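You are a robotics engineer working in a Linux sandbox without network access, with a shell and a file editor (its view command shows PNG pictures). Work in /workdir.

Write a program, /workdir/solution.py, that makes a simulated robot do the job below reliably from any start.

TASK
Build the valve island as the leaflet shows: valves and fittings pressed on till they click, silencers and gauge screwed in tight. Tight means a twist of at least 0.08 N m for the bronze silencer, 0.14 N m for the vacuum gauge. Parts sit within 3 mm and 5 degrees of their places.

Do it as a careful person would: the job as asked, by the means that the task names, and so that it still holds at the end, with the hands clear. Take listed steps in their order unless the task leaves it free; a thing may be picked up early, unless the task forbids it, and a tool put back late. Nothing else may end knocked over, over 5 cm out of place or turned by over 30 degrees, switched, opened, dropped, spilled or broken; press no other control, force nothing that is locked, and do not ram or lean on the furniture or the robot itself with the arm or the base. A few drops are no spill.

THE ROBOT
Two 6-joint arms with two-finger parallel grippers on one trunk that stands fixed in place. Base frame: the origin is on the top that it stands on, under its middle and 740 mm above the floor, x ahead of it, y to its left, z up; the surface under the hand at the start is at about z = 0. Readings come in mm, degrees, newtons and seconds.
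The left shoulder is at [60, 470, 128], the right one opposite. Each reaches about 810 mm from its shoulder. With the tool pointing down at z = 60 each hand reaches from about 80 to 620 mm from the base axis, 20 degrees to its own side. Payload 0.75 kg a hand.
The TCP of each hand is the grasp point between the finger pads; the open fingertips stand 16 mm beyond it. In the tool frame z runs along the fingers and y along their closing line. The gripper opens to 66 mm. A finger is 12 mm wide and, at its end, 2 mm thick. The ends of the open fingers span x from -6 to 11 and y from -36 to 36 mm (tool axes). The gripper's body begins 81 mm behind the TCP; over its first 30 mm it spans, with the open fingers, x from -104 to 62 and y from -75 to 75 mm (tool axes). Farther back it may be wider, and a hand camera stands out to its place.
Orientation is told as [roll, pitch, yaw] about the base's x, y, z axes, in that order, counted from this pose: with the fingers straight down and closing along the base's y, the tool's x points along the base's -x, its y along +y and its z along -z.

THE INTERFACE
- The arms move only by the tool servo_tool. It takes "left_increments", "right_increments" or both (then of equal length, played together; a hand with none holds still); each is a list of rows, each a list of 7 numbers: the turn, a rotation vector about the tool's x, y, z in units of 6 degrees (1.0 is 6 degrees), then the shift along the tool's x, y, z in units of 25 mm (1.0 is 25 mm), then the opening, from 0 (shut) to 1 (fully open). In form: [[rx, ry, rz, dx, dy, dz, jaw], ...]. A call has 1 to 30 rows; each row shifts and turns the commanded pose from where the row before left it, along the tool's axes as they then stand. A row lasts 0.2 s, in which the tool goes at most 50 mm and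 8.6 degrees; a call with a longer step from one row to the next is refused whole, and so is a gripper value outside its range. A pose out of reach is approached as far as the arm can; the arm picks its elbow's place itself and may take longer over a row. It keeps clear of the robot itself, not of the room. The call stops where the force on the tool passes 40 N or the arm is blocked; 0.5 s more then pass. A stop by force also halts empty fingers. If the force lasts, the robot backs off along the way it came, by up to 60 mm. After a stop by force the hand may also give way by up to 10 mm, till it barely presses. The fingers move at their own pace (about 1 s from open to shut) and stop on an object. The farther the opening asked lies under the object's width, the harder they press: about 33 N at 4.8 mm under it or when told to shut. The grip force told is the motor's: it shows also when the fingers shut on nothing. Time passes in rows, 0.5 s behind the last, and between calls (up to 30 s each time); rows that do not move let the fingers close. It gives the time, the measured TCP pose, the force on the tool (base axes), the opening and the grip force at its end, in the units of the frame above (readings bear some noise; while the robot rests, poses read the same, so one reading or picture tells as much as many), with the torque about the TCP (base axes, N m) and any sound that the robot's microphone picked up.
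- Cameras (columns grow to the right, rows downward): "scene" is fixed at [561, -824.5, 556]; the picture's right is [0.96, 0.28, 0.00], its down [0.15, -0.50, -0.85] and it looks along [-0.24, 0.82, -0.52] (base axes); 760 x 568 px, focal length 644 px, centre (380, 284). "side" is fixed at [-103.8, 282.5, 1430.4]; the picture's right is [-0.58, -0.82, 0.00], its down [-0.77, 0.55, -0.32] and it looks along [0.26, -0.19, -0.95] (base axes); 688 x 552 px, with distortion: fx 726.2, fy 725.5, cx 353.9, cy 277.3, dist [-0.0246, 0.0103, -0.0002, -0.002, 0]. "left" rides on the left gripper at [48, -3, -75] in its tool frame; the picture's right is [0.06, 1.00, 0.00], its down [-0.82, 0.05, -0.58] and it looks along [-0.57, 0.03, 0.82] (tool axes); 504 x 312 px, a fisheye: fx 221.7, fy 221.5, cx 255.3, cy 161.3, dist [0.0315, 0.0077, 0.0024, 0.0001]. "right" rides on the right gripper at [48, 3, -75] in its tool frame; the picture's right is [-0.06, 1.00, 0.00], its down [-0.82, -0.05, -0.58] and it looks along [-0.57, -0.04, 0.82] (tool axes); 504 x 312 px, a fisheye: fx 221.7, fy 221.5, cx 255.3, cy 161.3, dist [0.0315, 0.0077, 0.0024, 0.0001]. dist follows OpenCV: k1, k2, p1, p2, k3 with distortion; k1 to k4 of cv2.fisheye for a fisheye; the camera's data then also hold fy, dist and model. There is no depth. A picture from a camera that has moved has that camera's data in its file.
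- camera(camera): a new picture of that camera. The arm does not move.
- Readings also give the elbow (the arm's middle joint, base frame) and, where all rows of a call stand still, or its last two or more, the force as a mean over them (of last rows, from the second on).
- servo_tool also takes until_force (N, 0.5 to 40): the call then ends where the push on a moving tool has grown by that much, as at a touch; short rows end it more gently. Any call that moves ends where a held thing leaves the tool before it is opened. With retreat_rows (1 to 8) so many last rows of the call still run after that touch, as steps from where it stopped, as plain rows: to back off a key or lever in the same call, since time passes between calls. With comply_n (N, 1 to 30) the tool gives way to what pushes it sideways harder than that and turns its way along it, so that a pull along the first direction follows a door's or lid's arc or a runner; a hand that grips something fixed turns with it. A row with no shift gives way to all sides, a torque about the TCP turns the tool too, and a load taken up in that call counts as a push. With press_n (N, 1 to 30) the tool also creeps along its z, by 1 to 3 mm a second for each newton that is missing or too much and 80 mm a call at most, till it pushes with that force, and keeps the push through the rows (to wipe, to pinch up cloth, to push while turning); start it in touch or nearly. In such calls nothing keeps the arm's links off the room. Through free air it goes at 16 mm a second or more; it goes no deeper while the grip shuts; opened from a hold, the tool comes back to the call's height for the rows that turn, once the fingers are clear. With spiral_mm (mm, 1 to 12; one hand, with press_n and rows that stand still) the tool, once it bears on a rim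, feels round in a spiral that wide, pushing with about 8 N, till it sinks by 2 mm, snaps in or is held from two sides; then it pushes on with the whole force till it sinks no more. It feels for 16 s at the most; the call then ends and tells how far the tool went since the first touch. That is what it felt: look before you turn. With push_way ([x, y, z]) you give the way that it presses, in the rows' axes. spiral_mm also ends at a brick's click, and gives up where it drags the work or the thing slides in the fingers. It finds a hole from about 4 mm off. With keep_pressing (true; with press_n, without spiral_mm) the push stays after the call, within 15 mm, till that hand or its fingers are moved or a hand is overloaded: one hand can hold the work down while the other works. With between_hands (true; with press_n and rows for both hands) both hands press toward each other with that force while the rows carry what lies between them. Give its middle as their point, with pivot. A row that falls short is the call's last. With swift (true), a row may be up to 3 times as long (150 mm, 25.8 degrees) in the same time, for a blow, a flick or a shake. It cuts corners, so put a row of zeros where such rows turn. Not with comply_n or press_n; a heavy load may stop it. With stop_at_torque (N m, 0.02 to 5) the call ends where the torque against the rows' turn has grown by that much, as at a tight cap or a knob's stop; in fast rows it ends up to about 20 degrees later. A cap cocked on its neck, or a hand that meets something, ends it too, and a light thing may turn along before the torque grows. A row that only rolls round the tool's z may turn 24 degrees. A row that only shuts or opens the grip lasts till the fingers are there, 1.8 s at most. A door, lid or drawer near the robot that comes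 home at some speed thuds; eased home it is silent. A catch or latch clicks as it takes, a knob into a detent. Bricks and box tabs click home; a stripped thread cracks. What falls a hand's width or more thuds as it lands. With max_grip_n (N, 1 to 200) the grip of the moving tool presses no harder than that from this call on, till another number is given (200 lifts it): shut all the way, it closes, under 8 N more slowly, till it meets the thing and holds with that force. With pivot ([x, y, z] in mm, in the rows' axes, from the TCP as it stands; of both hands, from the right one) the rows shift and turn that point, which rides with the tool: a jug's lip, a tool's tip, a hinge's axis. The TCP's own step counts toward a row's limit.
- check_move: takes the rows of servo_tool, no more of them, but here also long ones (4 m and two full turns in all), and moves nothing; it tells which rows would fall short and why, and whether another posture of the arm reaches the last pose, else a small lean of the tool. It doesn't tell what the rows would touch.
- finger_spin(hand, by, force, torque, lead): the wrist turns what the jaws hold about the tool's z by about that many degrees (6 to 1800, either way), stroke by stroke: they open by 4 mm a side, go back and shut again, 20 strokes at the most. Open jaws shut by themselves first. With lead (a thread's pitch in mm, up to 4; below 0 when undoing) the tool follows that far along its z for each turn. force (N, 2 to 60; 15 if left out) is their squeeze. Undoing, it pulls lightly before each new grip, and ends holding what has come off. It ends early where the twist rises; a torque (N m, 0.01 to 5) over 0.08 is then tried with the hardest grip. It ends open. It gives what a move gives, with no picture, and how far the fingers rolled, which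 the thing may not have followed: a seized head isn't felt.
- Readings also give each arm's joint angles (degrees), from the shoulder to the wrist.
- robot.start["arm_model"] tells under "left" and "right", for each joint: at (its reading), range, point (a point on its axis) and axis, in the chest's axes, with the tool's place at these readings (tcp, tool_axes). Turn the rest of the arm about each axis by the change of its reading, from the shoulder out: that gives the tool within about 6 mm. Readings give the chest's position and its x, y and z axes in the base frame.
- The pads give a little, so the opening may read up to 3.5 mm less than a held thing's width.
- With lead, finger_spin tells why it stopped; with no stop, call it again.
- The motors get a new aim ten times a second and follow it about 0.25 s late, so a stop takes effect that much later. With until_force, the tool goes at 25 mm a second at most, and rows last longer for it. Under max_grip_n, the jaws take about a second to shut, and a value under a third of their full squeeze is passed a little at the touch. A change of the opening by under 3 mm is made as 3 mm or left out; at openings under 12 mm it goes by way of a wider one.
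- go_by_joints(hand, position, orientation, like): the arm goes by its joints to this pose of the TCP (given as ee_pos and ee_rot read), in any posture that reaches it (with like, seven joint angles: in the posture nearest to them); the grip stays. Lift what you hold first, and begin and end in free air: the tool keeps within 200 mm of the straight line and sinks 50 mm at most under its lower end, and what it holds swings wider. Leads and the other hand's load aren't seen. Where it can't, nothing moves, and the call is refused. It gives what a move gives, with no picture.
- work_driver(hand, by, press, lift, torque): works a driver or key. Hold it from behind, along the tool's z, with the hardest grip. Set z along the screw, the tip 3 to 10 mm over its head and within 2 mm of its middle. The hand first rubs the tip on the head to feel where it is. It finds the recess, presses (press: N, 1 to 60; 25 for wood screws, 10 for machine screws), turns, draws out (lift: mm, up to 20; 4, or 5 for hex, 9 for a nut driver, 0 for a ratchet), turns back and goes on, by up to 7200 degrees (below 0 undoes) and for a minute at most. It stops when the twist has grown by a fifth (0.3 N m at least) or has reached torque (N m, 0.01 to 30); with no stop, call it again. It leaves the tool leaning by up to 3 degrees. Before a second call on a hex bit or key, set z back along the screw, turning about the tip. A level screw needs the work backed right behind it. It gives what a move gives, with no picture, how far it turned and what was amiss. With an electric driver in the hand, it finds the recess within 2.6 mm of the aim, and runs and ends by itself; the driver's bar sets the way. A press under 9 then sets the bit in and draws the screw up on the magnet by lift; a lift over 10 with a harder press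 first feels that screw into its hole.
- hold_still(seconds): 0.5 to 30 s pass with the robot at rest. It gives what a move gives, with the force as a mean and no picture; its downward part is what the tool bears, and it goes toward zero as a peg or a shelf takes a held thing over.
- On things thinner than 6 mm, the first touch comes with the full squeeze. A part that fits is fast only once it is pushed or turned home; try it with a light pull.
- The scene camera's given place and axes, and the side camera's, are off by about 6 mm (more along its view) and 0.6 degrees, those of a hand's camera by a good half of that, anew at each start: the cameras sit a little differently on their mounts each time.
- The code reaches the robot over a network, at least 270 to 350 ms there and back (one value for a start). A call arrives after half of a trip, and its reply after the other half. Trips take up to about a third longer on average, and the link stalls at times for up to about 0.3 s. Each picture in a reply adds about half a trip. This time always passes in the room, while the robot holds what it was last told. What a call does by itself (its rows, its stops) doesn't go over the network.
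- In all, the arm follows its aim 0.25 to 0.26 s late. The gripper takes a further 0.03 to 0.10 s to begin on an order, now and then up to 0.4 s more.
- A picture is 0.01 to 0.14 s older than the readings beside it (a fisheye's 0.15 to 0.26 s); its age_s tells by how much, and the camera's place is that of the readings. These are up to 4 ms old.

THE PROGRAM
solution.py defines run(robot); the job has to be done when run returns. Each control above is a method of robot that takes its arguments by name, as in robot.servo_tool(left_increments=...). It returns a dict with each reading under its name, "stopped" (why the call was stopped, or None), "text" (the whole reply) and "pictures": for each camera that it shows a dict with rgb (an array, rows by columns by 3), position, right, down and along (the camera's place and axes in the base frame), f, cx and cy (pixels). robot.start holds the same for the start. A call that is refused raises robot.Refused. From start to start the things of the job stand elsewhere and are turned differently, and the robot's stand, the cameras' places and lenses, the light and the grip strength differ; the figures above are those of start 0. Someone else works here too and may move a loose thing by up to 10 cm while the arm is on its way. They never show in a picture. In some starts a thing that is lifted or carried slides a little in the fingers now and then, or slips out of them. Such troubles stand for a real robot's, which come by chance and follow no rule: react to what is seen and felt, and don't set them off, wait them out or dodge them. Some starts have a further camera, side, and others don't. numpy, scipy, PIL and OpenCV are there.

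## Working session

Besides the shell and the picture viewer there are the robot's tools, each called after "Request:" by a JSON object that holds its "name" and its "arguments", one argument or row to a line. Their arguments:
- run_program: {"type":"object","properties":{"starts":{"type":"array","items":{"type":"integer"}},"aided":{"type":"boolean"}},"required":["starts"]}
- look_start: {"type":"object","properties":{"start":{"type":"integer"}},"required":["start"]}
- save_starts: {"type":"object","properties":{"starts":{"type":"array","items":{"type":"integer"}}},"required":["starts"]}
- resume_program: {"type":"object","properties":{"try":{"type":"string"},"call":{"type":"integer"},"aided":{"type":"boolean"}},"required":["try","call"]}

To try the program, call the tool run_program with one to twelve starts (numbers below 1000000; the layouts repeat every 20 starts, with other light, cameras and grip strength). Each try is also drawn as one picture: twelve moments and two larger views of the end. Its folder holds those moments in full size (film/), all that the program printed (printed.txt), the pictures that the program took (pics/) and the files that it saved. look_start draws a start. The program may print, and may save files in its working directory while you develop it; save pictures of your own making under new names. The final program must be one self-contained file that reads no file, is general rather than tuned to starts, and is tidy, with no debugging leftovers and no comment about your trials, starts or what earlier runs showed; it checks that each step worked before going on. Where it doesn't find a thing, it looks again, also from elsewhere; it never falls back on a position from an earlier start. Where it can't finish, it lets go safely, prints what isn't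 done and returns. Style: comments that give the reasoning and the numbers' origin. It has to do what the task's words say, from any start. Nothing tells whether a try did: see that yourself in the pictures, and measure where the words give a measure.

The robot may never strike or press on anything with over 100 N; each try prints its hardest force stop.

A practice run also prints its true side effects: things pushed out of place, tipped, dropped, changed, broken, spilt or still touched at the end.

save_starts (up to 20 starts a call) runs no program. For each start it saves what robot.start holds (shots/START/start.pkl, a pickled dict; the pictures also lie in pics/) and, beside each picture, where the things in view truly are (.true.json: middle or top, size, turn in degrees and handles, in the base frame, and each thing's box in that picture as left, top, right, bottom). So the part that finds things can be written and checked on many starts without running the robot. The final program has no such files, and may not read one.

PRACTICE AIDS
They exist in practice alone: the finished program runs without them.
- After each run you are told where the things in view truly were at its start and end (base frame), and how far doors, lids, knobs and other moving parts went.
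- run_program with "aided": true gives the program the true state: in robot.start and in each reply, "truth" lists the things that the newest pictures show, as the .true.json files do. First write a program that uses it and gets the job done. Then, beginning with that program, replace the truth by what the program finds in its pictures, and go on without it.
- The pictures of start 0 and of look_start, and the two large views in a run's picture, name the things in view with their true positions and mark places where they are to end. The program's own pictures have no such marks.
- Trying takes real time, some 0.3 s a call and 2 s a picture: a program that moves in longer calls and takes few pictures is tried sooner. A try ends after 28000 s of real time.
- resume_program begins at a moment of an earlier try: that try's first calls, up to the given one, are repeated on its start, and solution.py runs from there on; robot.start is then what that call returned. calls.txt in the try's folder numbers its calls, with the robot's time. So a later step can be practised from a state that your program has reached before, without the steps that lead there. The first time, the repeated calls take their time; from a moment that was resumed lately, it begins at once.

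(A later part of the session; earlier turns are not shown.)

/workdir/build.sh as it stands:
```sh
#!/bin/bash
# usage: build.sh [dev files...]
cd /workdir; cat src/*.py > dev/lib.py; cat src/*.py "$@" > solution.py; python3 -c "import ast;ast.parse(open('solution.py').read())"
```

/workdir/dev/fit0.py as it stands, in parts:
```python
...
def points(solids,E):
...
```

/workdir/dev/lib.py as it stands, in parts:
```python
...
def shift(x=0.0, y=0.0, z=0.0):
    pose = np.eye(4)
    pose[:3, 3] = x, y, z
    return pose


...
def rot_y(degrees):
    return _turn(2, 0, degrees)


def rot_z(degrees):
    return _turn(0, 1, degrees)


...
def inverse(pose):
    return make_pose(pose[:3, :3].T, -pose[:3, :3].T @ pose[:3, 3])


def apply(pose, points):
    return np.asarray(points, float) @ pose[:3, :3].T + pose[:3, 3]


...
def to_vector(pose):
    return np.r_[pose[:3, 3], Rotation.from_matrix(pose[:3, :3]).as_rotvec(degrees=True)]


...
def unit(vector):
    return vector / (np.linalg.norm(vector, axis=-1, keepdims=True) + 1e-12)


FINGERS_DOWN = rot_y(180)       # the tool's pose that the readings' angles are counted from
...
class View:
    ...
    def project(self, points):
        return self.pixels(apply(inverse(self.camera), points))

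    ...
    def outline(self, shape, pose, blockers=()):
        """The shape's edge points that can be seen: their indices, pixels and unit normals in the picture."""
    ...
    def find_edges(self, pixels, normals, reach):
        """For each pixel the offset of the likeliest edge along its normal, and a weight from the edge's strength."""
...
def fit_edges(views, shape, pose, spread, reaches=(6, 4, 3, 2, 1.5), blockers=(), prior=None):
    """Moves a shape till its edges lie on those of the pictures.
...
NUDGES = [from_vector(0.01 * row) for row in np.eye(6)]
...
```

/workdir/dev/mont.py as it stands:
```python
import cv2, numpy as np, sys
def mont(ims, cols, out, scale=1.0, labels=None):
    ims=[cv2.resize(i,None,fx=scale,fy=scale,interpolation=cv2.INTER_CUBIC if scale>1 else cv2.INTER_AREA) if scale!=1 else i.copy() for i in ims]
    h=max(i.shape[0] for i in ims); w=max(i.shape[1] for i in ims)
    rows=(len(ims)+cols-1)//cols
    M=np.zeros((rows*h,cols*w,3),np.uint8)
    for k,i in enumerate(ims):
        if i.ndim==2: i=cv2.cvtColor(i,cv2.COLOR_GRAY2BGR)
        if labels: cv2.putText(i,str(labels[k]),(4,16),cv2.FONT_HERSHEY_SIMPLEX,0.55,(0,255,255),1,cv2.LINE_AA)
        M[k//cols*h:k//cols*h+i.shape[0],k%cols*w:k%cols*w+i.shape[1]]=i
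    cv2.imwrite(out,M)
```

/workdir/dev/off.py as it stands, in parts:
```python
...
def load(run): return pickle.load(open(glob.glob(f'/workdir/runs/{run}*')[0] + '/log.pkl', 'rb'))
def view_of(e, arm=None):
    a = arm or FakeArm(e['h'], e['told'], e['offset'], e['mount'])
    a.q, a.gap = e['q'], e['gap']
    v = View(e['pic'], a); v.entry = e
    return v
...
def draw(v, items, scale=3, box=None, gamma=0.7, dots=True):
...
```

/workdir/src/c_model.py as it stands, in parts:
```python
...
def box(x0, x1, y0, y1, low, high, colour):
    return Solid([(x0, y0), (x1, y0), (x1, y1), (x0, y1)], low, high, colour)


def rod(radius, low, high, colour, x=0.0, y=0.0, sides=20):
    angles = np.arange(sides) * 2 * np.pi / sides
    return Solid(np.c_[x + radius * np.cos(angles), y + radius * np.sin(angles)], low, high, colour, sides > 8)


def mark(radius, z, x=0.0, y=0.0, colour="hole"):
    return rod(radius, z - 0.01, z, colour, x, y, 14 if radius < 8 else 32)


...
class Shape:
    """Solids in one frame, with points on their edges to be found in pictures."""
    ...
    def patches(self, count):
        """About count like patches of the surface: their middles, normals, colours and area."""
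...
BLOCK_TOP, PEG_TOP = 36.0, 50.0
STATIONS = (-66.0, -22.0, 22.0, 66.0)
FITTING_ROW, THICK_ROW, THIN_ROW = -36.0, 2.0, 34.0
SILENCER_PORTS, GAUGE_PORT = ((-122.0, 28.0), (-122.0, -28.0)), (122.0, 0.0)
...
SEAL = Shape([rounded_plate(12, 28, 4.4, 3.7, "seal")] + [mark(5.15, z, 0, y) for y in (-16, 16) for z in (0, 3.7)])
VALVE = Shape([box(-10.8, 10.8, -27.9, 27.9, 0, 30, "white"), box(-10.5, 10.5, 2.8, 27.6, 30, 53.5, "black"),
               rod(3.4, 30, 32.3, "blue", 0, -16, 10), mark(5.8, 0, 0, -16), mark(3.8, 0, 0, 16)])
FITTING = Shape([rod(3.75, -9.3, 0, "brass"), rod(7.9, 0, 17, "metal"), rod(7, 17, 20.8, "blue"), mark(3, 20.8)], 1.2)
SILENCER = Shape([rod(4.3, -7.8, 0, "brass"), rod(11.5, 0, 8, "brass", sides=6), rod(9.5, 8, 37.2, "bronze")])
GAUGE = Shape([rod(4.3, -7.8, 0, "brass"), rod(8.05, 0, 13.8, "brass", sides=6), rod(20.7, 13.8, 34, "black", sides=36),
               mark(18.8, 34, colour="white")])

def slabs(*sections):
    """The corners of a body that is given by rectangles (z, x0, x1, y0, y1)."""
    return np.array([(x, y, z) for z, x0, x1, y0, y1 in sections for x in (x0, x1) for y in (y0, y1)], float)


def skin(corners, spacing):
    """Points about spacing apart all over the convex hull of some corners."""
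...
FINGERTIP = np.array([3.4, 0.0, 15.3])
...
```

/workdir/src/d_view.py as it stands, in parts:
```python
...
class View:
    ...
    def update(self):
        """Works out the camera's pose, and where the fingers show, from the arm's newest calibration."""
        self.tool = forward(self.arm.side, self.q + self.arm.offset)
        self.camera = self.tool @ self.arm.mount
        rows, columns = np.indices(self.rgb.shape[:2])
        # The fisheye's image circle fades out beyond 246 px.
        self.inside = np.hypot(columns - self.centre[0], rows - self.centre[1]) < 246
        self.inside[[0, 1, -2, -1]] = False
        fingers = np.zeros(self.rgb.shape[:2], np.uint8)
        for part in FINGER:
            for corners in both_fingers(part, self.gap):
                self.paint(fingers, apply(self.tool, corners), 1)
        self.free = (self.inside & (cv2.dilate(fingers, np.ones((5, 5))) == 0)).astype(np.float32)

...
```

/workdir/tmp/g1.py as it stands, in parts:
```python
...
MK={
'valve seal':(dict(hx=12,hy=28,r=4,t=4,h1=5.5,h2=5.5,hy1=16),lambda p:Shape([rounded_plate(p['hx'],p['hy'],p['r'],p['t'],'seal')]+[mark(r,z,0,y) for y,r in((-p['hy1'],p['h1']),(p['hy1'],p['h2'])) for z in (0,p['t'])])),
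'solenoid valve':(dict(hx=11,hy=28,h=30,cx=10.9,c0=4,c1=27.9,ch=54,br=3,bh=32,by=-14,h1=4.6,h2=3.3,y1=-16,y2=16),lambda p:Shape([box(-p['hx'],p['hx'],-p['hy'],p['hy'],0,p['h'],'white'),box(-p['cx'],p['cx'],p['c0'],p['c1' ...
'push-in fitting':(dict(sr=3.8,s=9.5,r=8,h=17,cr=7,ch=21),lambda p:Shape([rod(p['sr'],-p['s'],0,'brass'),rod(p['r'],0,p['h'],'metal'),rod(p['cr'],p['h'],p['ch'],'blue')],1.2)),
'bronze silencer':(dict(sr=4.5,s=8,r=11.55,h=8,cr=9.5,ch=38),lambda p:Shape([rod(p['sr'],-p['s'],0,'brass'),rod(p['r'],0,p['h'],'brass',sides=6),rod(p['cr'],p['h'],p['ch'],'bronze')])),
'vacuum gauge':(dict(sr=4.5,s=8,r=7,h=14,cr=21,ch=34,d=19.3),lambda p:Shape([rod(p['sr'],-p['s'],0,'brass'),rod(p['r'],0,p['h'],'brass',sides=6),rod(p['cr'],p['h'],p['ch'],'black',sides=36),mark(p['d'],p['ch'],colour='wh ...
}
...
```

View /workdir/tmp/a.png

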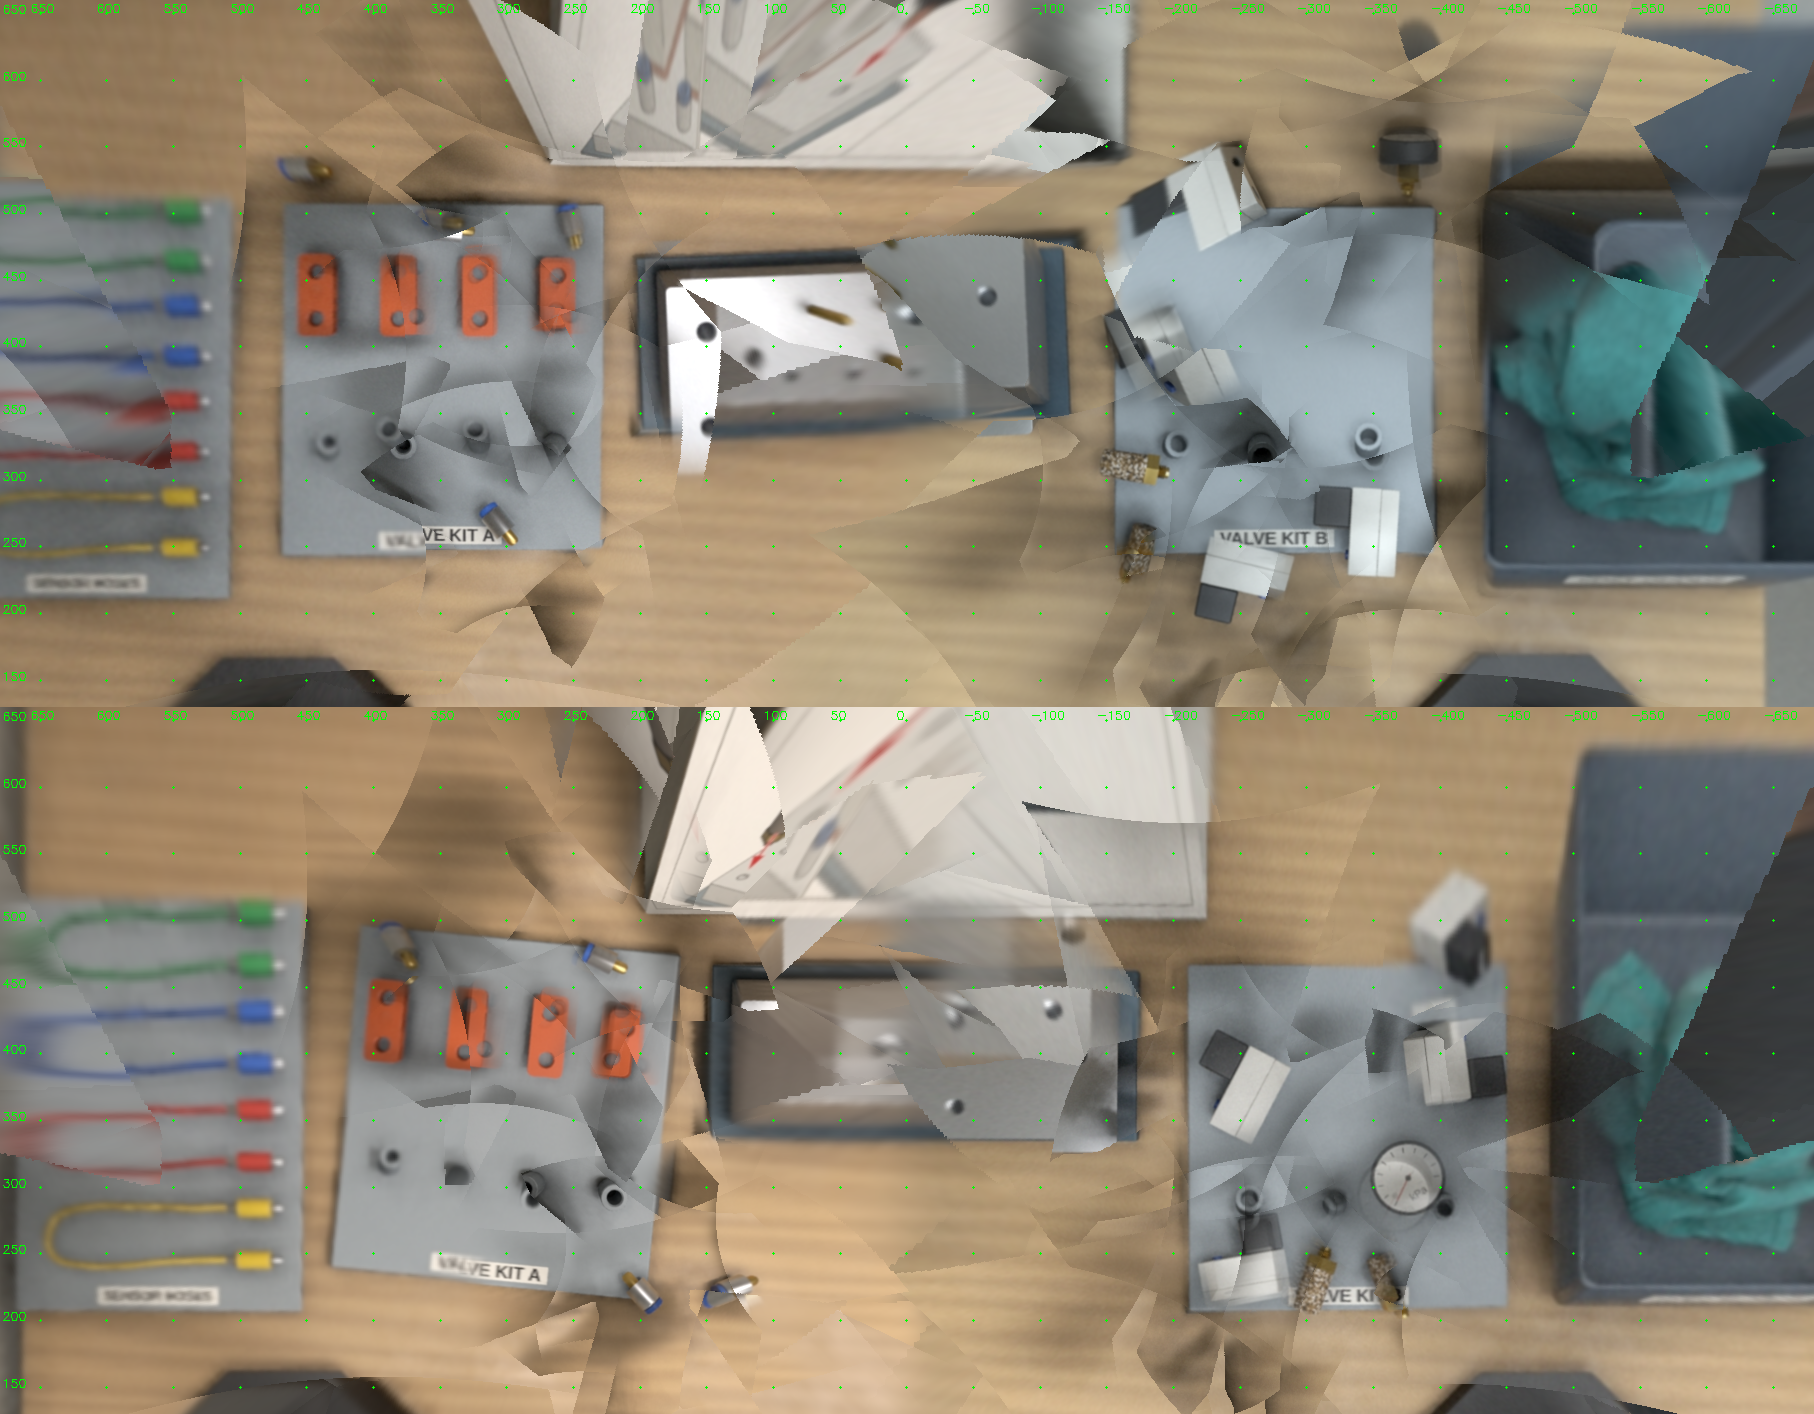

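```bash
cd /workdir && cat > dev/geo.py <<'E'
from off import *
def refine(p,mk,items,reaches=(4,3,3,2,2,1.5),spread=(3,3,3,3,3,3)):
    keys=list(p)
    for reach in reaches:
        sh=mk(p); D=[]
        for k in keys:
            for eps in (1e-4,-1e-4):
                s2=mk({**p,k:p[k]+eps})
                if len(s2.points)==len(sh.points) and np.abs(s2.points-sh.points).max()<0.01: break
            D.append((s2.points-sh.points)/eps)
        H=np.eye(len(keys))*0.5; g=np.zeros(len(keys)); shares=[]
        for it in items:
            it[1],share,_=fit_edges(it[0],sh,it[1],spread,(reach,reach)); T=it[1]; A=[];B=[];r=[];w=[]; shares.append(share)
            for v in it[0]:
                shown,px,n,_=v.outline(sh,T)
                if len(shown)<8: continue
                off,wt=v.find_edges(px,n,reach); P=sh.points[shown]
                A.append(np.stack([((v.project(apply(T,P+0.01*d[shown]))-px)*n).sum(1)/0.01 for d in D],1))
                B.append(np.stack([((v.project(apply(T@N,P))-px)*n).sum(1)/0.01 for N in NUDGES],1)); r.append(off); w.append(wt/(1+(off/(0.4*reach))**2))
            A,B,r,w=np.vstack(A),np.vstack(B),np.concatenate(r),np.concatenate(w)
            Bi=np.linalg.inv(B.T@(B*w[:,None])+np.diag(1/np.array(spread,float)**2)); AB=A.T@(B*w[:,None])
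            H+=A.T@(A*w[:,None])-AB@Bi@AB.T; g+=A.T@(w*r)-AB@Bi@(B.T@(w*r))
        d=np.linalg.solve(H,g); p={k:p[k]+float(np.clip(x*1.3,-2,2)) for k,x in zip(keys,d)}
    print({k:round(v,2) for k,v in p.items()},np.round(shares,2),[to_vector(it[1]) for it in items])
    return p
E
cat > tmp/g2.py <<'E'
import sys; sys.path.insert(0,'dev')
from geo import *
VS={st:[view_of(e) for e in load(f'007_start{st}') if e['kind']=='cam' and e['tag']!='cal'] for st in (0,4)}
def near(st,h): return [v for v in VS[st] if v.arm.side==h]
def mkA(p): return Shape([box(-p['hx'],p['hx'],-p['hy'],p['hy'],0,p['t'],'tray')]+[s for x in(-84,-28,28,84) for s in(rod(p['r'],p['t'],p['h'],'tray',x,p['y']),mark(p['ri'],p['h'],x,p['y']))])
def mkB(p): return Shape([box(-p['hx'],p['hx'],-p['hy'],p['hy'],0,p['t'],'tray')]+[s for x in(p['x1'],p['x2'],p['x3']) for s in(rod(p['r'],p['t'],p['h'],'tray',x,p['y']),mark(p['ri'],p['h'],x,p['y']))])
A=[[near(0,'left'),shift(376.5,348)@rot_z(-90)],[near(4,'left'),shift(358,301)@rot_z(-95)]]
B=[[near(0,'right'),shift(374.5,-277)@rot_z(-90)],[near(4,'right'),shift(336,-331)@rot_z(-90)]]
pa=refine(dict(hx=120,hy=130,t=8.5,r=7.5,h=19,y=-50,ri=4.5),mkA,A,(6,6,5,4,3,3,2,2))
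pb=refine(dict(hx=120,hy=130,t=8.5,r=9,h=19,y=-48,ri=5.5,x1=-72,x2=-10,x3=66),mkB,B,(6,6,5,5,4,4,3,3,2,2))
ims=[draw(v,[(mkA(pa),A[0][1])],1.3) for v in A[0][0][:7][::1]][:6]+[draw(v,[(mkB(pb),B[1][1])],1.3) for v in B[1][0][-6:]]
mont(ims,3,'tmp/a.png')
E
python3 tmp/g2.py
```

```text
{'hx': 119.63, 'hy': 129.33, 't': 7.5, 'r': 7.96, 'h': 20.8, 'y': -49.98, 'ri': 4.6} [0.56 0.65] [array([377.8 , 348.16,   1.28,  -0.01,  -0.07, -90.16]), array([356.21, 302.63,   1.48,  -0.02,  -0.01, -95.43])]
{'hx': 119.12, 'hy': 129.36, 't': 7.41, 'r': 9.26, 'h': 20.9, 'y': -49.91, 'ri': 5.6, 'x1': -74.83, 'x2': -9.84, 'x3': 70.11} [0.62 0.59] [array([ 375.26, -275.09,    0.76,   -0.02,    0.21,  -89.98]), array([ 337.74, -330.38,    0.86,   -0.17,    0.42,  -89.72])]
```

View /workdir/tmp/a.png

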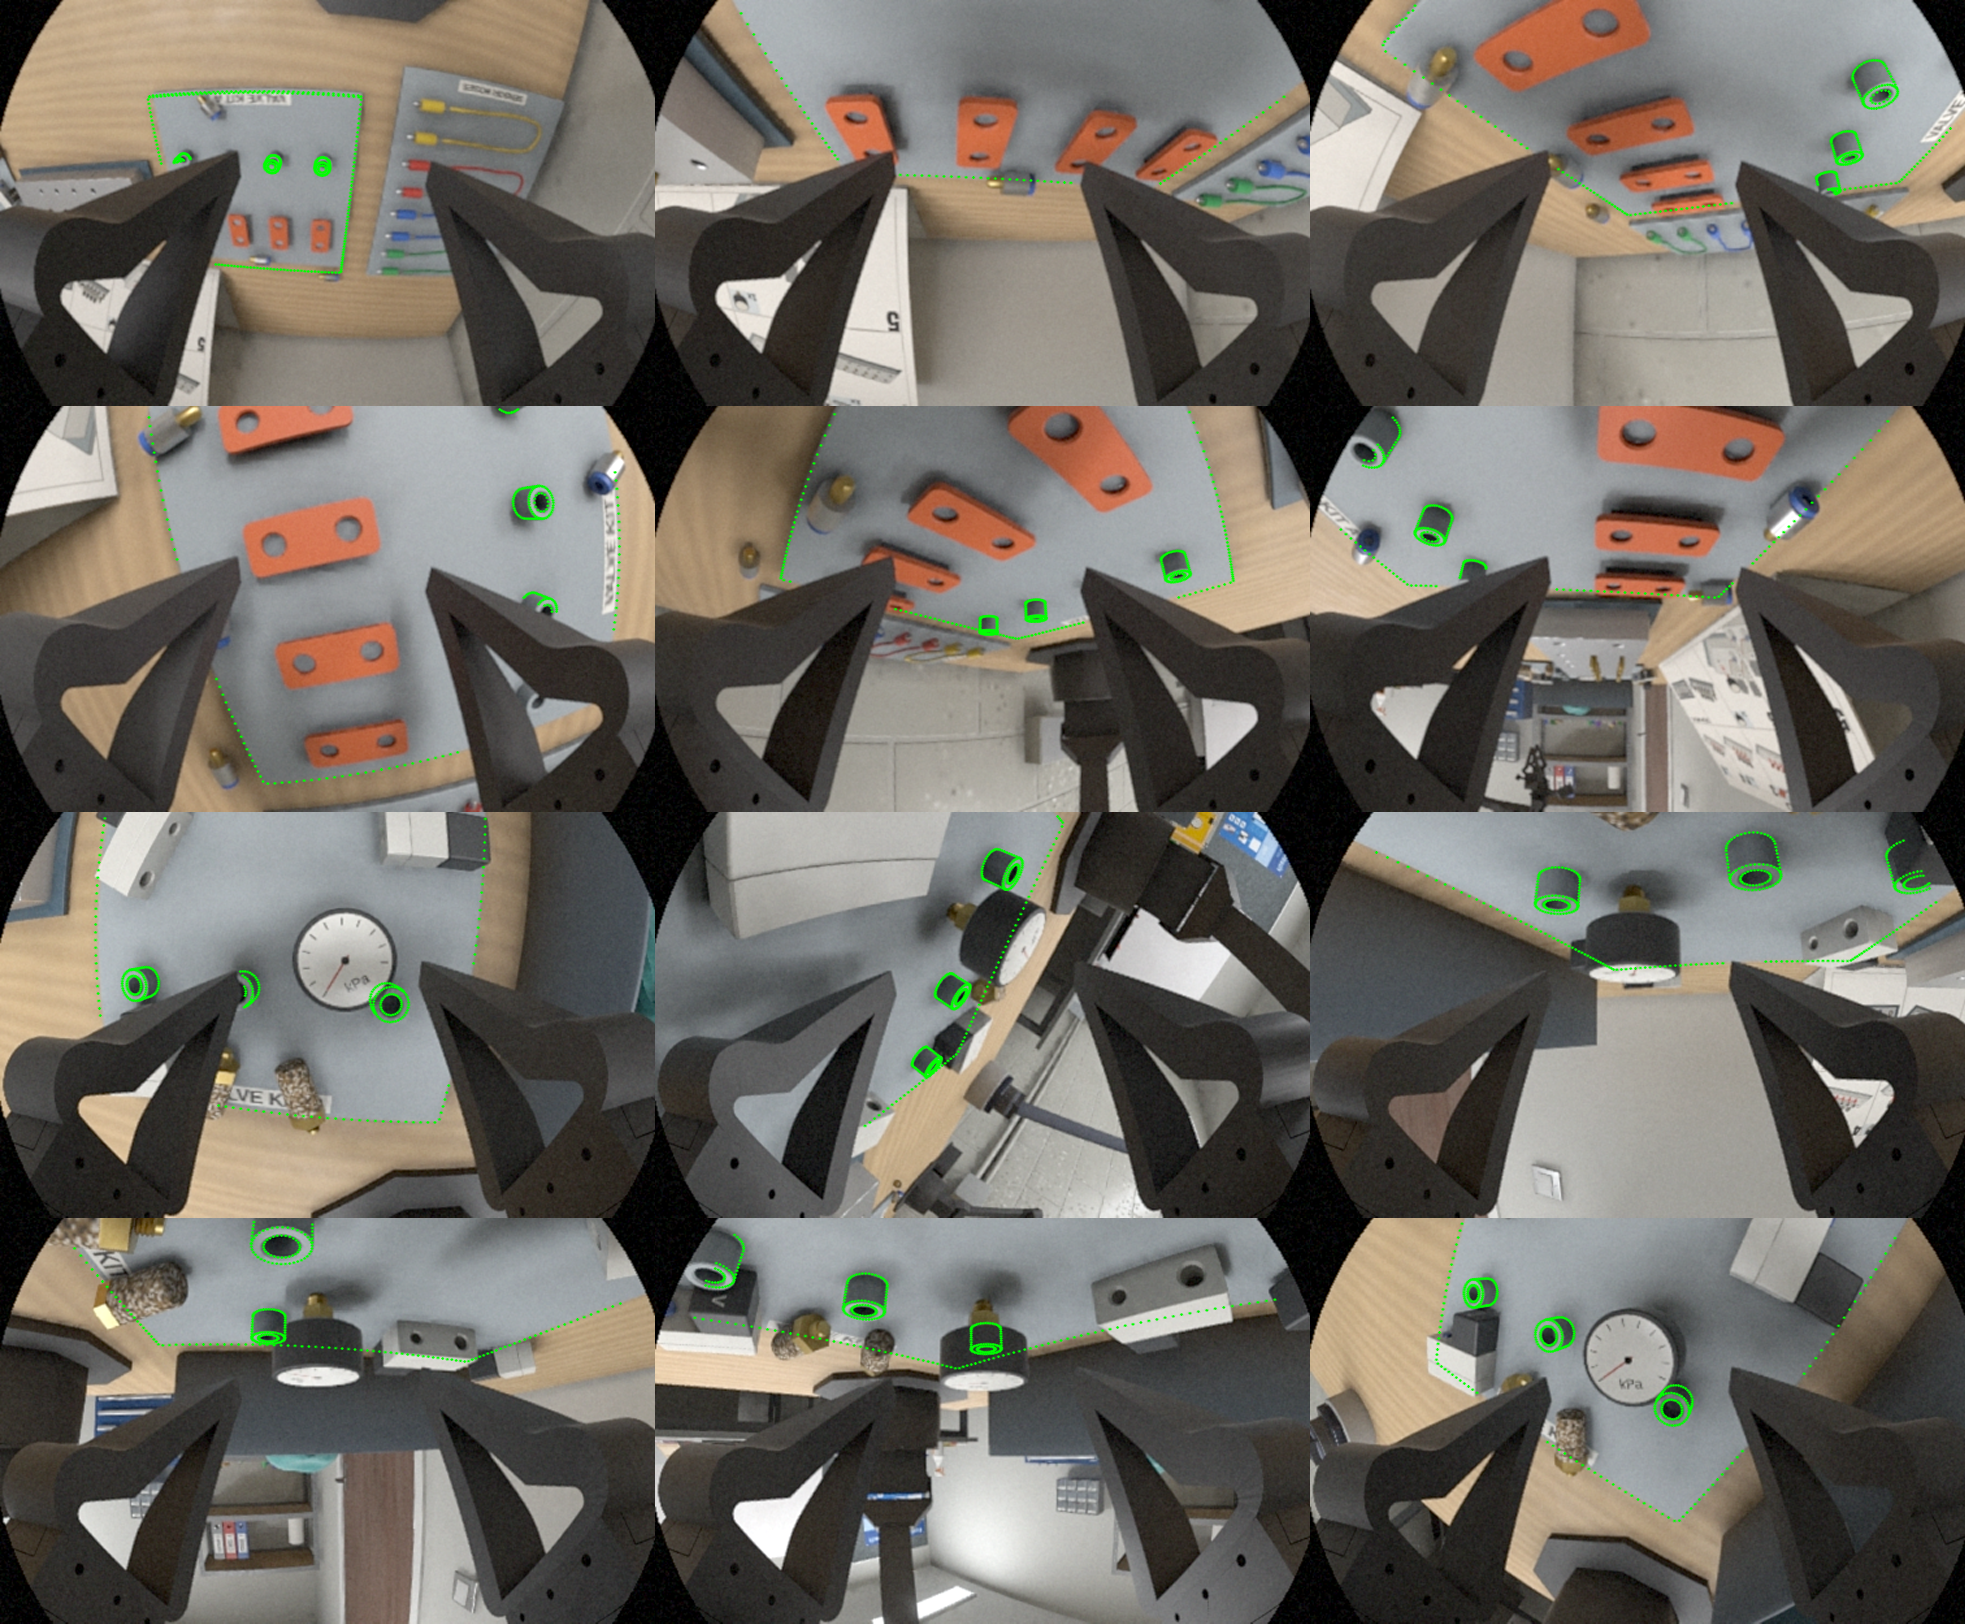

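```bash
cd /workdir && python3 - <<'E'
s=open('src/c_model.py').read()
s=s.replace('''def slabs''','''def tray(radius, bore, places):
    """A kit's tray with its row of sockets, in a frame that is turned like the block's."""
    return Shape([box(-119.5, 119.5, -129.5, 129.5, 0, 8, "tray")]
                 + [solid for x in places for solid in (rod(radius, 8, 21.5, "tray", x, -50), mark(bore, 21.5, x, -50))], 3.0)


TRAYS = {"left": tray(8, 4.6, (-84, -28, 28, 84)), "right": tray(9.3, 5.6, (-75, -10, 70))}


def slabs''',1)
open('src/c_model.py','w').write(s)
E
cat > src/f_find.py <<'E'


# ---------------------------------------------------------------- finding things by colour and outline

# Each material's mean and spread, measured against the trays' grey so that a camera's cast and gain drop out:
# warmth (blue to orange), tint (red to green), brightness (all as logarithms) and speckle.
COLOURS = {
    "tray": ((0.00, 0.00, 0.0, 0.09), (0.025, 0.015, 0.35, 0.06)),
    "wood": ((0.40, 0.00, 0.0, 0.10), (0.06, 0.02, 0.35, 0.06)),
    "white": ((0.11, -0.015, 0.2, 0.11), (0.04, 0.015, 0.5, 0.07)),
    "black": ((0.08, -0.015, -1.1, 0.14), (0.09, 0.04, 0.35, 0.08)),
    "bronze": ((0.32, -0.015, -0.3, 0.32), (0.08, 0.025, 0.4, 0.05)),
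    "brass": ((0.71, 0.20, -0.5, 0.24), (0.15, 0.07, 0.45, 0.12)),
    "seal": ((0.95, -0.36, -0.45, 0.12), (0.15, 0.07, 0.3, 0.09)),
    "blue": ((-0.48, -0.12, -0.9, 0.23), (0.14, 0.06, 0.45, 0.09)),
    "tote": ((-0.13, 0.00, -0.9, 0.10), (0.06, 0.03, 0.45, 0.07)),
}
LAYERS = list(COLOURS) + ["metal", "hole"]


def tones(view):
    logs = np.log(view.image + 6)
    grey = np.log(view.rgb.astype(np.float32).mean(2) + 6)
    speckle = cv2.medianBlur(np.abs(cv2.GaussianBlur(grey, (0, 0), 0.7) - cv2.GaussianBlur(grey, (0, 0), 2)), 5)
    mix = np.float32([[0.617, -0.787, 0], [0.170, 1.404, 1], [-0.787, -0.617, 0]])
    return np.dstack([logs @ mix, np.sqrt(speckle)])


def tray_grey(views):
    """The trays' tone in one camera. The bench's wood is the commonest warm tone, and the trays are 0.4 colder."""
    values = np.vstack([tones(view)[::3, ::3][view.free[::3, ::3] > 0] for view in views])
    mode = np.array([0.4, 0.0, 0.0])
    for widths in ((0.12, 0.08, 0.05, 0.04), (0.04, 0.03, 0.02, 0.02)):
        for width in widths:
            weight = np.exp(-0.5 * ((values[:, :2] - mode[:2]) ** 2).sum(1) / width ** 2)
            mode = weight @ values[:, :3] / (weight.sum() + 1e-9)
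        found, mode = mode, mode - [0.4, 0, 0]
    return np.r_[found, 0]


def materials(view):
    """For each of LAYERS a picture of the evidence for it, from -1 to 1; it is 0 where nothing can be seen."""
    if view.layers is None:
        values = tones(view) - np.float32(view.arm.grey)
        odds = np.array([(1 + (((values - np.float32(mean)) / np.float32(spread)) ** 2).sum(2) / 8) ** -6 / np.prod(spread)
                         for mean, spread in COLOURS.values()])
        chances = dict(zip(COLOURS, odds / (odds.sum(0) + 1)))
        # Bare metal mirrors what is round it, so its colour tells little; a hole's tells nothing.
        chances["metal"] = 0.5 + 0.3 * (chances["white"] + chances["bronze"]) - 0.2 * (chances["tray"] + chances["wood"])
        chances["hole"] = np.full_like(chances["metal"], 0.5)
        view.layers = np.array([(2 * cv2.GaussianBlur(chances[name], (0, 0), 0.8) - 1) * view.free for name in LAYERS],
                               np.float16)
    return view.layers


def colour_match(kind, poses, views):
    """For each pose, how well the pictures have the part's colours where it would show: from -1 to 1."""
    points, normals, layers, areas = kind.patches
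    total = 0
    for view in views:
        local = np.float32(inverse(view.camera) @ poses)
        placed = points @ local[:, :3, :3].transpose(0, 2, 1) + local[:, None, :3, 3]
        shown = np.maximum(0, -(unit(placed) * (normals @ local[:, :3, :3].transpose(0, 2, 1))).sum(2)) * areas
        pixels = (view.pixels(placed) + 0.5).astype(int)
        evidence = materials(view)
        total += (shown * evidence[layers, pixels[..., 1].clip(0, evidence.shape[1] - 1),
                                   pixels[..., 0].clip(0, evidence.shape[2] - 1)]).sum(1)
    return total / len(views) / (areas.sum() / 4)       # on average a body shows a quarter of its surface's area


def locate(kind, near, views, spread=4.0):
    """The pose of a part whose middle is within about spread of near, with its share of edges and its colour match.

    The best of many random poses climb to where the colours fit, and the edges decide among them.
    """
    random = np.random.default_rng(0)

    def jostle(poses, reach, angle):
        moved = poses.copy()
        moved[:, :3, :3] = Rotation.from_rotvec(random.normal(0, angle, (len(poses), 3))).as_matrix() @ poses[:, :3, :3]
        moved[:, :3, 3] += random.normal(0, reach, (len(poses), 3))
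        return moved

    def match(poses):
        return colour_match(kind, poses @ shift(*-kind.middle), views)

    poses = jostle(np.tile(shift(*near), (1500, 1, 1)), spread, 2.0)
    poses = poses[np.argsort(-match(poses))[:12]]
    for stage in range(8):
        tried = jostle(np.repeat(poses, 24, 0), 3.5 * 0.75 ** stage, 0.3 * 0.75 ** stage).reshape(-1, 24, 4, 4)
        tried[:, 0] = poses
        scores = match(tried.reshape(-1, 4, 4)).reshape(-1, 24)
        poses = tried[np.arange(len(poses)), scores.argmax(1)][np.argsort(-scores.max(1))[:12 - stage]]
    fits = []
    for pose in poses @ shift(*-kind.middle):
        if all(kind.apart(pose, other) > 3 for other, _ in fits):
            fits.append(max((fit_edges(views, kind.shape, pose @ rot_z(spin), (3, 3, 3, 8, 8, 12), (5, 4, 3, 2, 1.5))[:2]
                             for spin in kind.spins), key=lambda fit: fit[1]))
    return max(((pose, share, colour_match(kind, pose[None], views)[0]) for pose, share in fits),
               key=lambda fit: fit[1] + 0.5 * fit[2])
E
cat > src/g_kind.py <<'E'


# ---------------------------------------------------------------- the kinds of parts

def grip(point, closing, lean, depth):
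    """The tool's pose in a part's frame when the fingertips reach depth beyond a point.

    The fingers close at closing degrees from the part's y and lean from its z by lean degrees, about their closing line.
    """
    return shift(*point) @ rot_z(closing) @ rot_y(lean) @ FINGERS_DOWN @ shift(*-FINGERTIP) @ shift(z=depth)


class Kind:
    """What is known of a kind of part.

    holds are rows of: point, closing, width, leans and depths (see grip). seats are its places on the block, and
    travel is how far the pegs or the port guide it there. rests are the poses in which it lies or stands on the bench.
    """

    def __init__(self, name, shape, holds, seats, travel, rests, is_round=False, twins=(np.eye(4),), spins=(0,)):
        self.name, self.shape, self.travel, self.rests, self.is_round = name, shape, travel, rests, is_round
        self.seats = [shift(*seat) for seat in seats]
        self.twins, self.spins = np.array(twins), spins       # turns that leave it as it was; those that a hexagon needs
        self.corners = np.vstack([solid.corners for solid in shape.solids])
        self.middle = (self.corners.min(0) + self.corners.max(0)) / 2
        self.skin = np.vstack([skin(solid.corners, 4) for solid in shape.solids if not solid.flat])
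        points, normals, colours, areas = shape.patches(100)
        self.patches = np.float32(points), np.float32(normals), np.array([LAYERS.index(c) for c in colours]), np.float32(areas)
        rows = [(grip(point, closing + half_turn, lean, depth), width, depth)
                for point, closing, width, leans, depths in holds for half_turn in ((0,) if is_round else (0, 180))
                for lean in leans for depth in depths]
        self.grips, self.widths, self.depths = (np.array(column) for column in zip(*rows))

    def apart(self, pose, other):
        """How far (mm) the part's ends lie apart in two poses."""
        ends = self.corners * [0, 0, 1] if self.is_round else self.corners
        return min(np.linalg.norm(apply(pose @ twin, ends) - apply(other, ends), axis=1).max() for twin in self.twins)


LEANS = np.arange(-140, 141, 10)
SEAL_MIDDLE = shift(z=1.85)
SEALS = Kind("valve seal", SEAL,
             [((0, 0, z), closing, width, LEANS[9:20] + turn, (1.0, 2.5))
              for z, turn in ((1.85, 0), (1.85, 180)) for closing, width in ((90, 24), (0, 56))],
             [(x, 18, BLOCK_TOP) for x in STATIONS], 14, [np.eye(4)],
             twins=[SEAL_MIDDLE @ rot_z(a) @ rot_y(b) @ inverse(SEAL_MIDDLE) for a in (0, 180) for b in (0, 180)])
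VALVES = Kind("solenoid valve", VALVE,
              [((0, 0, 20), 0, 56, LEANS, (3, 7)), ((0, 6, 22), 90, 22, LEANS, (3, 7))],
              [(x, 18, BLOCK_TOP + 4) for x in STATIONS], 10,
              [np.eye(4), shift(z=11) @ rot_y(90), shift(z=11) @ rot_y(-90)])
FITTINGS = Kind("push-in fitting", FITTING, [((0, 0, 10), 0, 16, LEANS, (2, 4))],
                [(x, FITTING_ROW, BLOCK_TOP) for x in STATIONS], 10, [shift(z=8) @ rot_y(90)], True)
SILENCERS = Kind("bronze silencer", SILENCER, [((0, 0, 24), 0, 19, LEANS, (3, 5))],
                 [(x, y, BLOCK_TOP) for x, y in SILENCER_PORTS], 8, [shift(z=10) @ rot_y(90)], True, spins=(0, 20, 40))
GAUGES = Kind("vacuum gauge", GAUGE, [((0, 0, 24), 0, 42, LEANS, (3, 6))],
              [(*GAUGE_PORT, BLOCK_TOP)], 8, [shift(z=21) @ rot_y(90)], True, spins=(0, 30))
KINDS = (SEALS, VALVES, FITTINGS, SILENCERS, GAUGES)        # in the leaflet's order
E
sed -i 's/        self.camera = self.tool @ self.arm.mount/        self.camera, self.layers = self.tool @ self.arm.mount, None/' src/d_view.py
./build.sh; cat > tmp/p3.py <<'E'
import sys; sys.path.insert(0,'dev')
import time; t=time.time()
from off import *
print('import',time.time()-t)
K={k.name:k for k in KINDS}
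out=pickle.load(open('tmp/poses2.pkl','rb')); ims=[]
for st in (0,4,9,12):
    V=[view_of(e) for e in load(f'007_start{st}') if e['kind']=='cam' and isinstance(e['tag'],tuple)]
    for h in('left','right'):
        g=tray_grey([v for v in V if v.arm.side==h]); print(st,h,g)
        for v in V:
            if v.arm.side==h: v.arm.grey=g
    pal=np.array([(160,140,120),(40,90,140),(255,255,255),(40,40,40),(0,128,255),(0,255,255),(0,0,255),(255,0,0),(128,0,128)])
    for i in (2,9,16,22,37,44): ims.append(np.uint8(np.tensordot((materials(V[i])[:9].astype(float)+1)/2*V[i].free,pal,(0,0)).clip(0,255))) if st in(4,12) else 0
    for s,tag,idx,T in out:
        if s!=st: continue
        k=K[tag[0]]; res=[]
        for sub in (idx[:3],idx[3:6],idx[5:7]):
            t=time.time(); P,sh,cm=locate(k,apply(T,k.middle)+[4,-3,2],[V[i] for i in sub]); res.append('%.2f %.2f %5.1f %.1fs'%(sh,cm,k.apart(P,T),time.time()-t))
        print('  ',tag[0].ljust(16),' | '.join(res))
mont(ims,3,'tmp/a.png')
E
python3 tmp/p3.py
```

```text
import 1.5218534469604492
0 left [-0.04  0.02  4.69  0.  ]
0 right [-0.11  0.05  4.72  0.  ]
   bronze silencer  0.72 0.64   0.2 1.0s | 0.65 0.68   0.3 0.7s | 0.61 0.38   1.3 0.4s
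   push-in fitting  0.59 0.28   1.4 0.6s | 0.84 0.32   0.2 0.6s | 0.73 0.31   1.0 0.3s
   push-in fitting  0.66 0.40   0.6 0.6s | 0.70 0.43   0.8 0.6s | 0.68 0.49   1.0 0.4s
   solenoid valve   0.80 0.37   0.8 0.9s | 0.85 0.32   0.3 0.9s | 0.24 0.09  79.8 0.4s
   solenoid valve   0.80 0.34   0.9 0.8s | 0.82 0.43   0.3 0.8s | 0.79 0.21   0.7 0.4s
   vacuum gauge     0.70 0.22   0.6 1.0s | 0.62 0.36   0.3 0.8s | 0.65 0.01   0.6 0.5s
   valve seal       0.79 1.00   0.4 0.6s | 0.93 0.83   0.3 0.5s | 0.90 0.85   0.4 0.3s
4 left [-0.01  0.01  4.77  0.  ]
4 right [-0.06  0.03  4.66  0.  ]
   bronze silencer  0.68 0.57   0.6 0.7s | 0.73 0.61   0.2 0.5s | 0.75 0.81   4.1 0.2s
   push-in fitting  0.75 0.35   0.2 0.5s | 0.76 0.30   0.2 0.4s | 0.83 0.32   0.4 0.3s
   push-in fitting  0.75 0.31   0.5 0.6s | 0.69 0.30   0.3 0.4s | 0.74 0.35   0.5 0.3s
   solenoid valve   0.82 0.33   0.7 0.5s | 0.77 0.52   0.3 0.8s | 0.81 0.49   0.6 0.4s
   solenoid valve   0.76 0.32   0.8 0.6s | 0.76 0.52   0.6 0.6s | 0.88 0.39   0.6 0.4s
   vacuum gauge     0.85 0.36   0.8 0.6s | 0.79 0.39   0.4 0.7s | 0.73 0.50   3.3 0.2s
   valve seal       0.97 1.03   0.8 0.5s | 0.95 0.77   0.5 0.4s | 0.91 0.81   0.5 0.2s
9 left [0.01 0.   4.66 0.  ]
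9 right [-0.    0.01  4.82  0.  ]
   bronze silencer  0.65 0.74   1.0 0.7s | 0.63 0.73   0.7 0.7s | 0.71 0.54   0.6 0.7s
   push-in fitting  0.76 0.32   0.3 0.6s | 0.69 0.33   0.4 0.6s | 0.90 0.20   5.6 0.1s
   push-in fitting  0.72 0.23   0.3 0.6s | 0.71 0.31   0.4 0.6s | 0.38 0.37  13.1 0.2s
   solenoid valve   0.73 0.30   0.8 0.9s | 0.71 0.25   0.5 0.9s | 0.74 0.22   1.0 0.5s
   solenoid valve   0.52 0.62   3.9 0.9s | 0.28 -0.03  31.3 0.9s | 0.17 0.09  55.2 0.5s
   vacuum gauge     0.68 0.18   0.5 0.8s | 0.82 0.17   0.3 0.9s | 0.85 0.22   0.9 0.6s
   valve seal       0.97 0.98   0.2 0.7s | 0.94 1.02   0.4 0.8s | 0.95 0.72   0.9 0.4s
12 left [-0.06  0.03  4.7   0.  ]
12 right [-0.04  0.03  4.98  0.  ]
   bronze silencer  0.69 0.66   0.4 0.9s | 0.75 0.72   0.3 0.5s | 0.77 0.76   0.3 0.5s
   push-in fitting  0.73 0.26   0.2 0.6s | 0.78 0.40   0.2 0.4s | 0.75 0.35   0.2 0.3s
   push-in fitting  0.72 0.34   0.3 0.5s | 0.71 0.34   0.3 0.4s | 0.74 0.40   0.5 0.3sTraceback (most recent call last):
  File "/workdir/tmp/p3.py", line 19, in <module>
    t=time.time(); P,sh,cm=locate(k,apply(T,k.middle)+[4,-3,2],[V[i] for i in sub]); res.append('%.2f %.2f %5.1f %.1fs'%(sh,cm,k.apart(P,T),time.time()-t))
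                           ~~~~~~^^^^^^^^^^^^^^^^^^^^^^^^^^^^^^^^^^^^^^^^^^^^^^^^^^
  File "/workdir/dev/lib.py", line 883, in locate
    poses = poses[np.argsort(-match(poses))[:12]]
                              ~~~~~^^^^^^^
  File "/workdir/dev/lib.py", line 880, in match
    return colour_match(kind, poses @ shift(*-kind.middle), views)
  File "/workdir/dev/lib.py", line 863, in colour_match
    return total / len(views) / (areas.sum() / 4)       # on average a body shows a quarter of its surface's area
           ~~~~~~^~~~~~~~~~~~
ZeroDivisionError: division by zero
```

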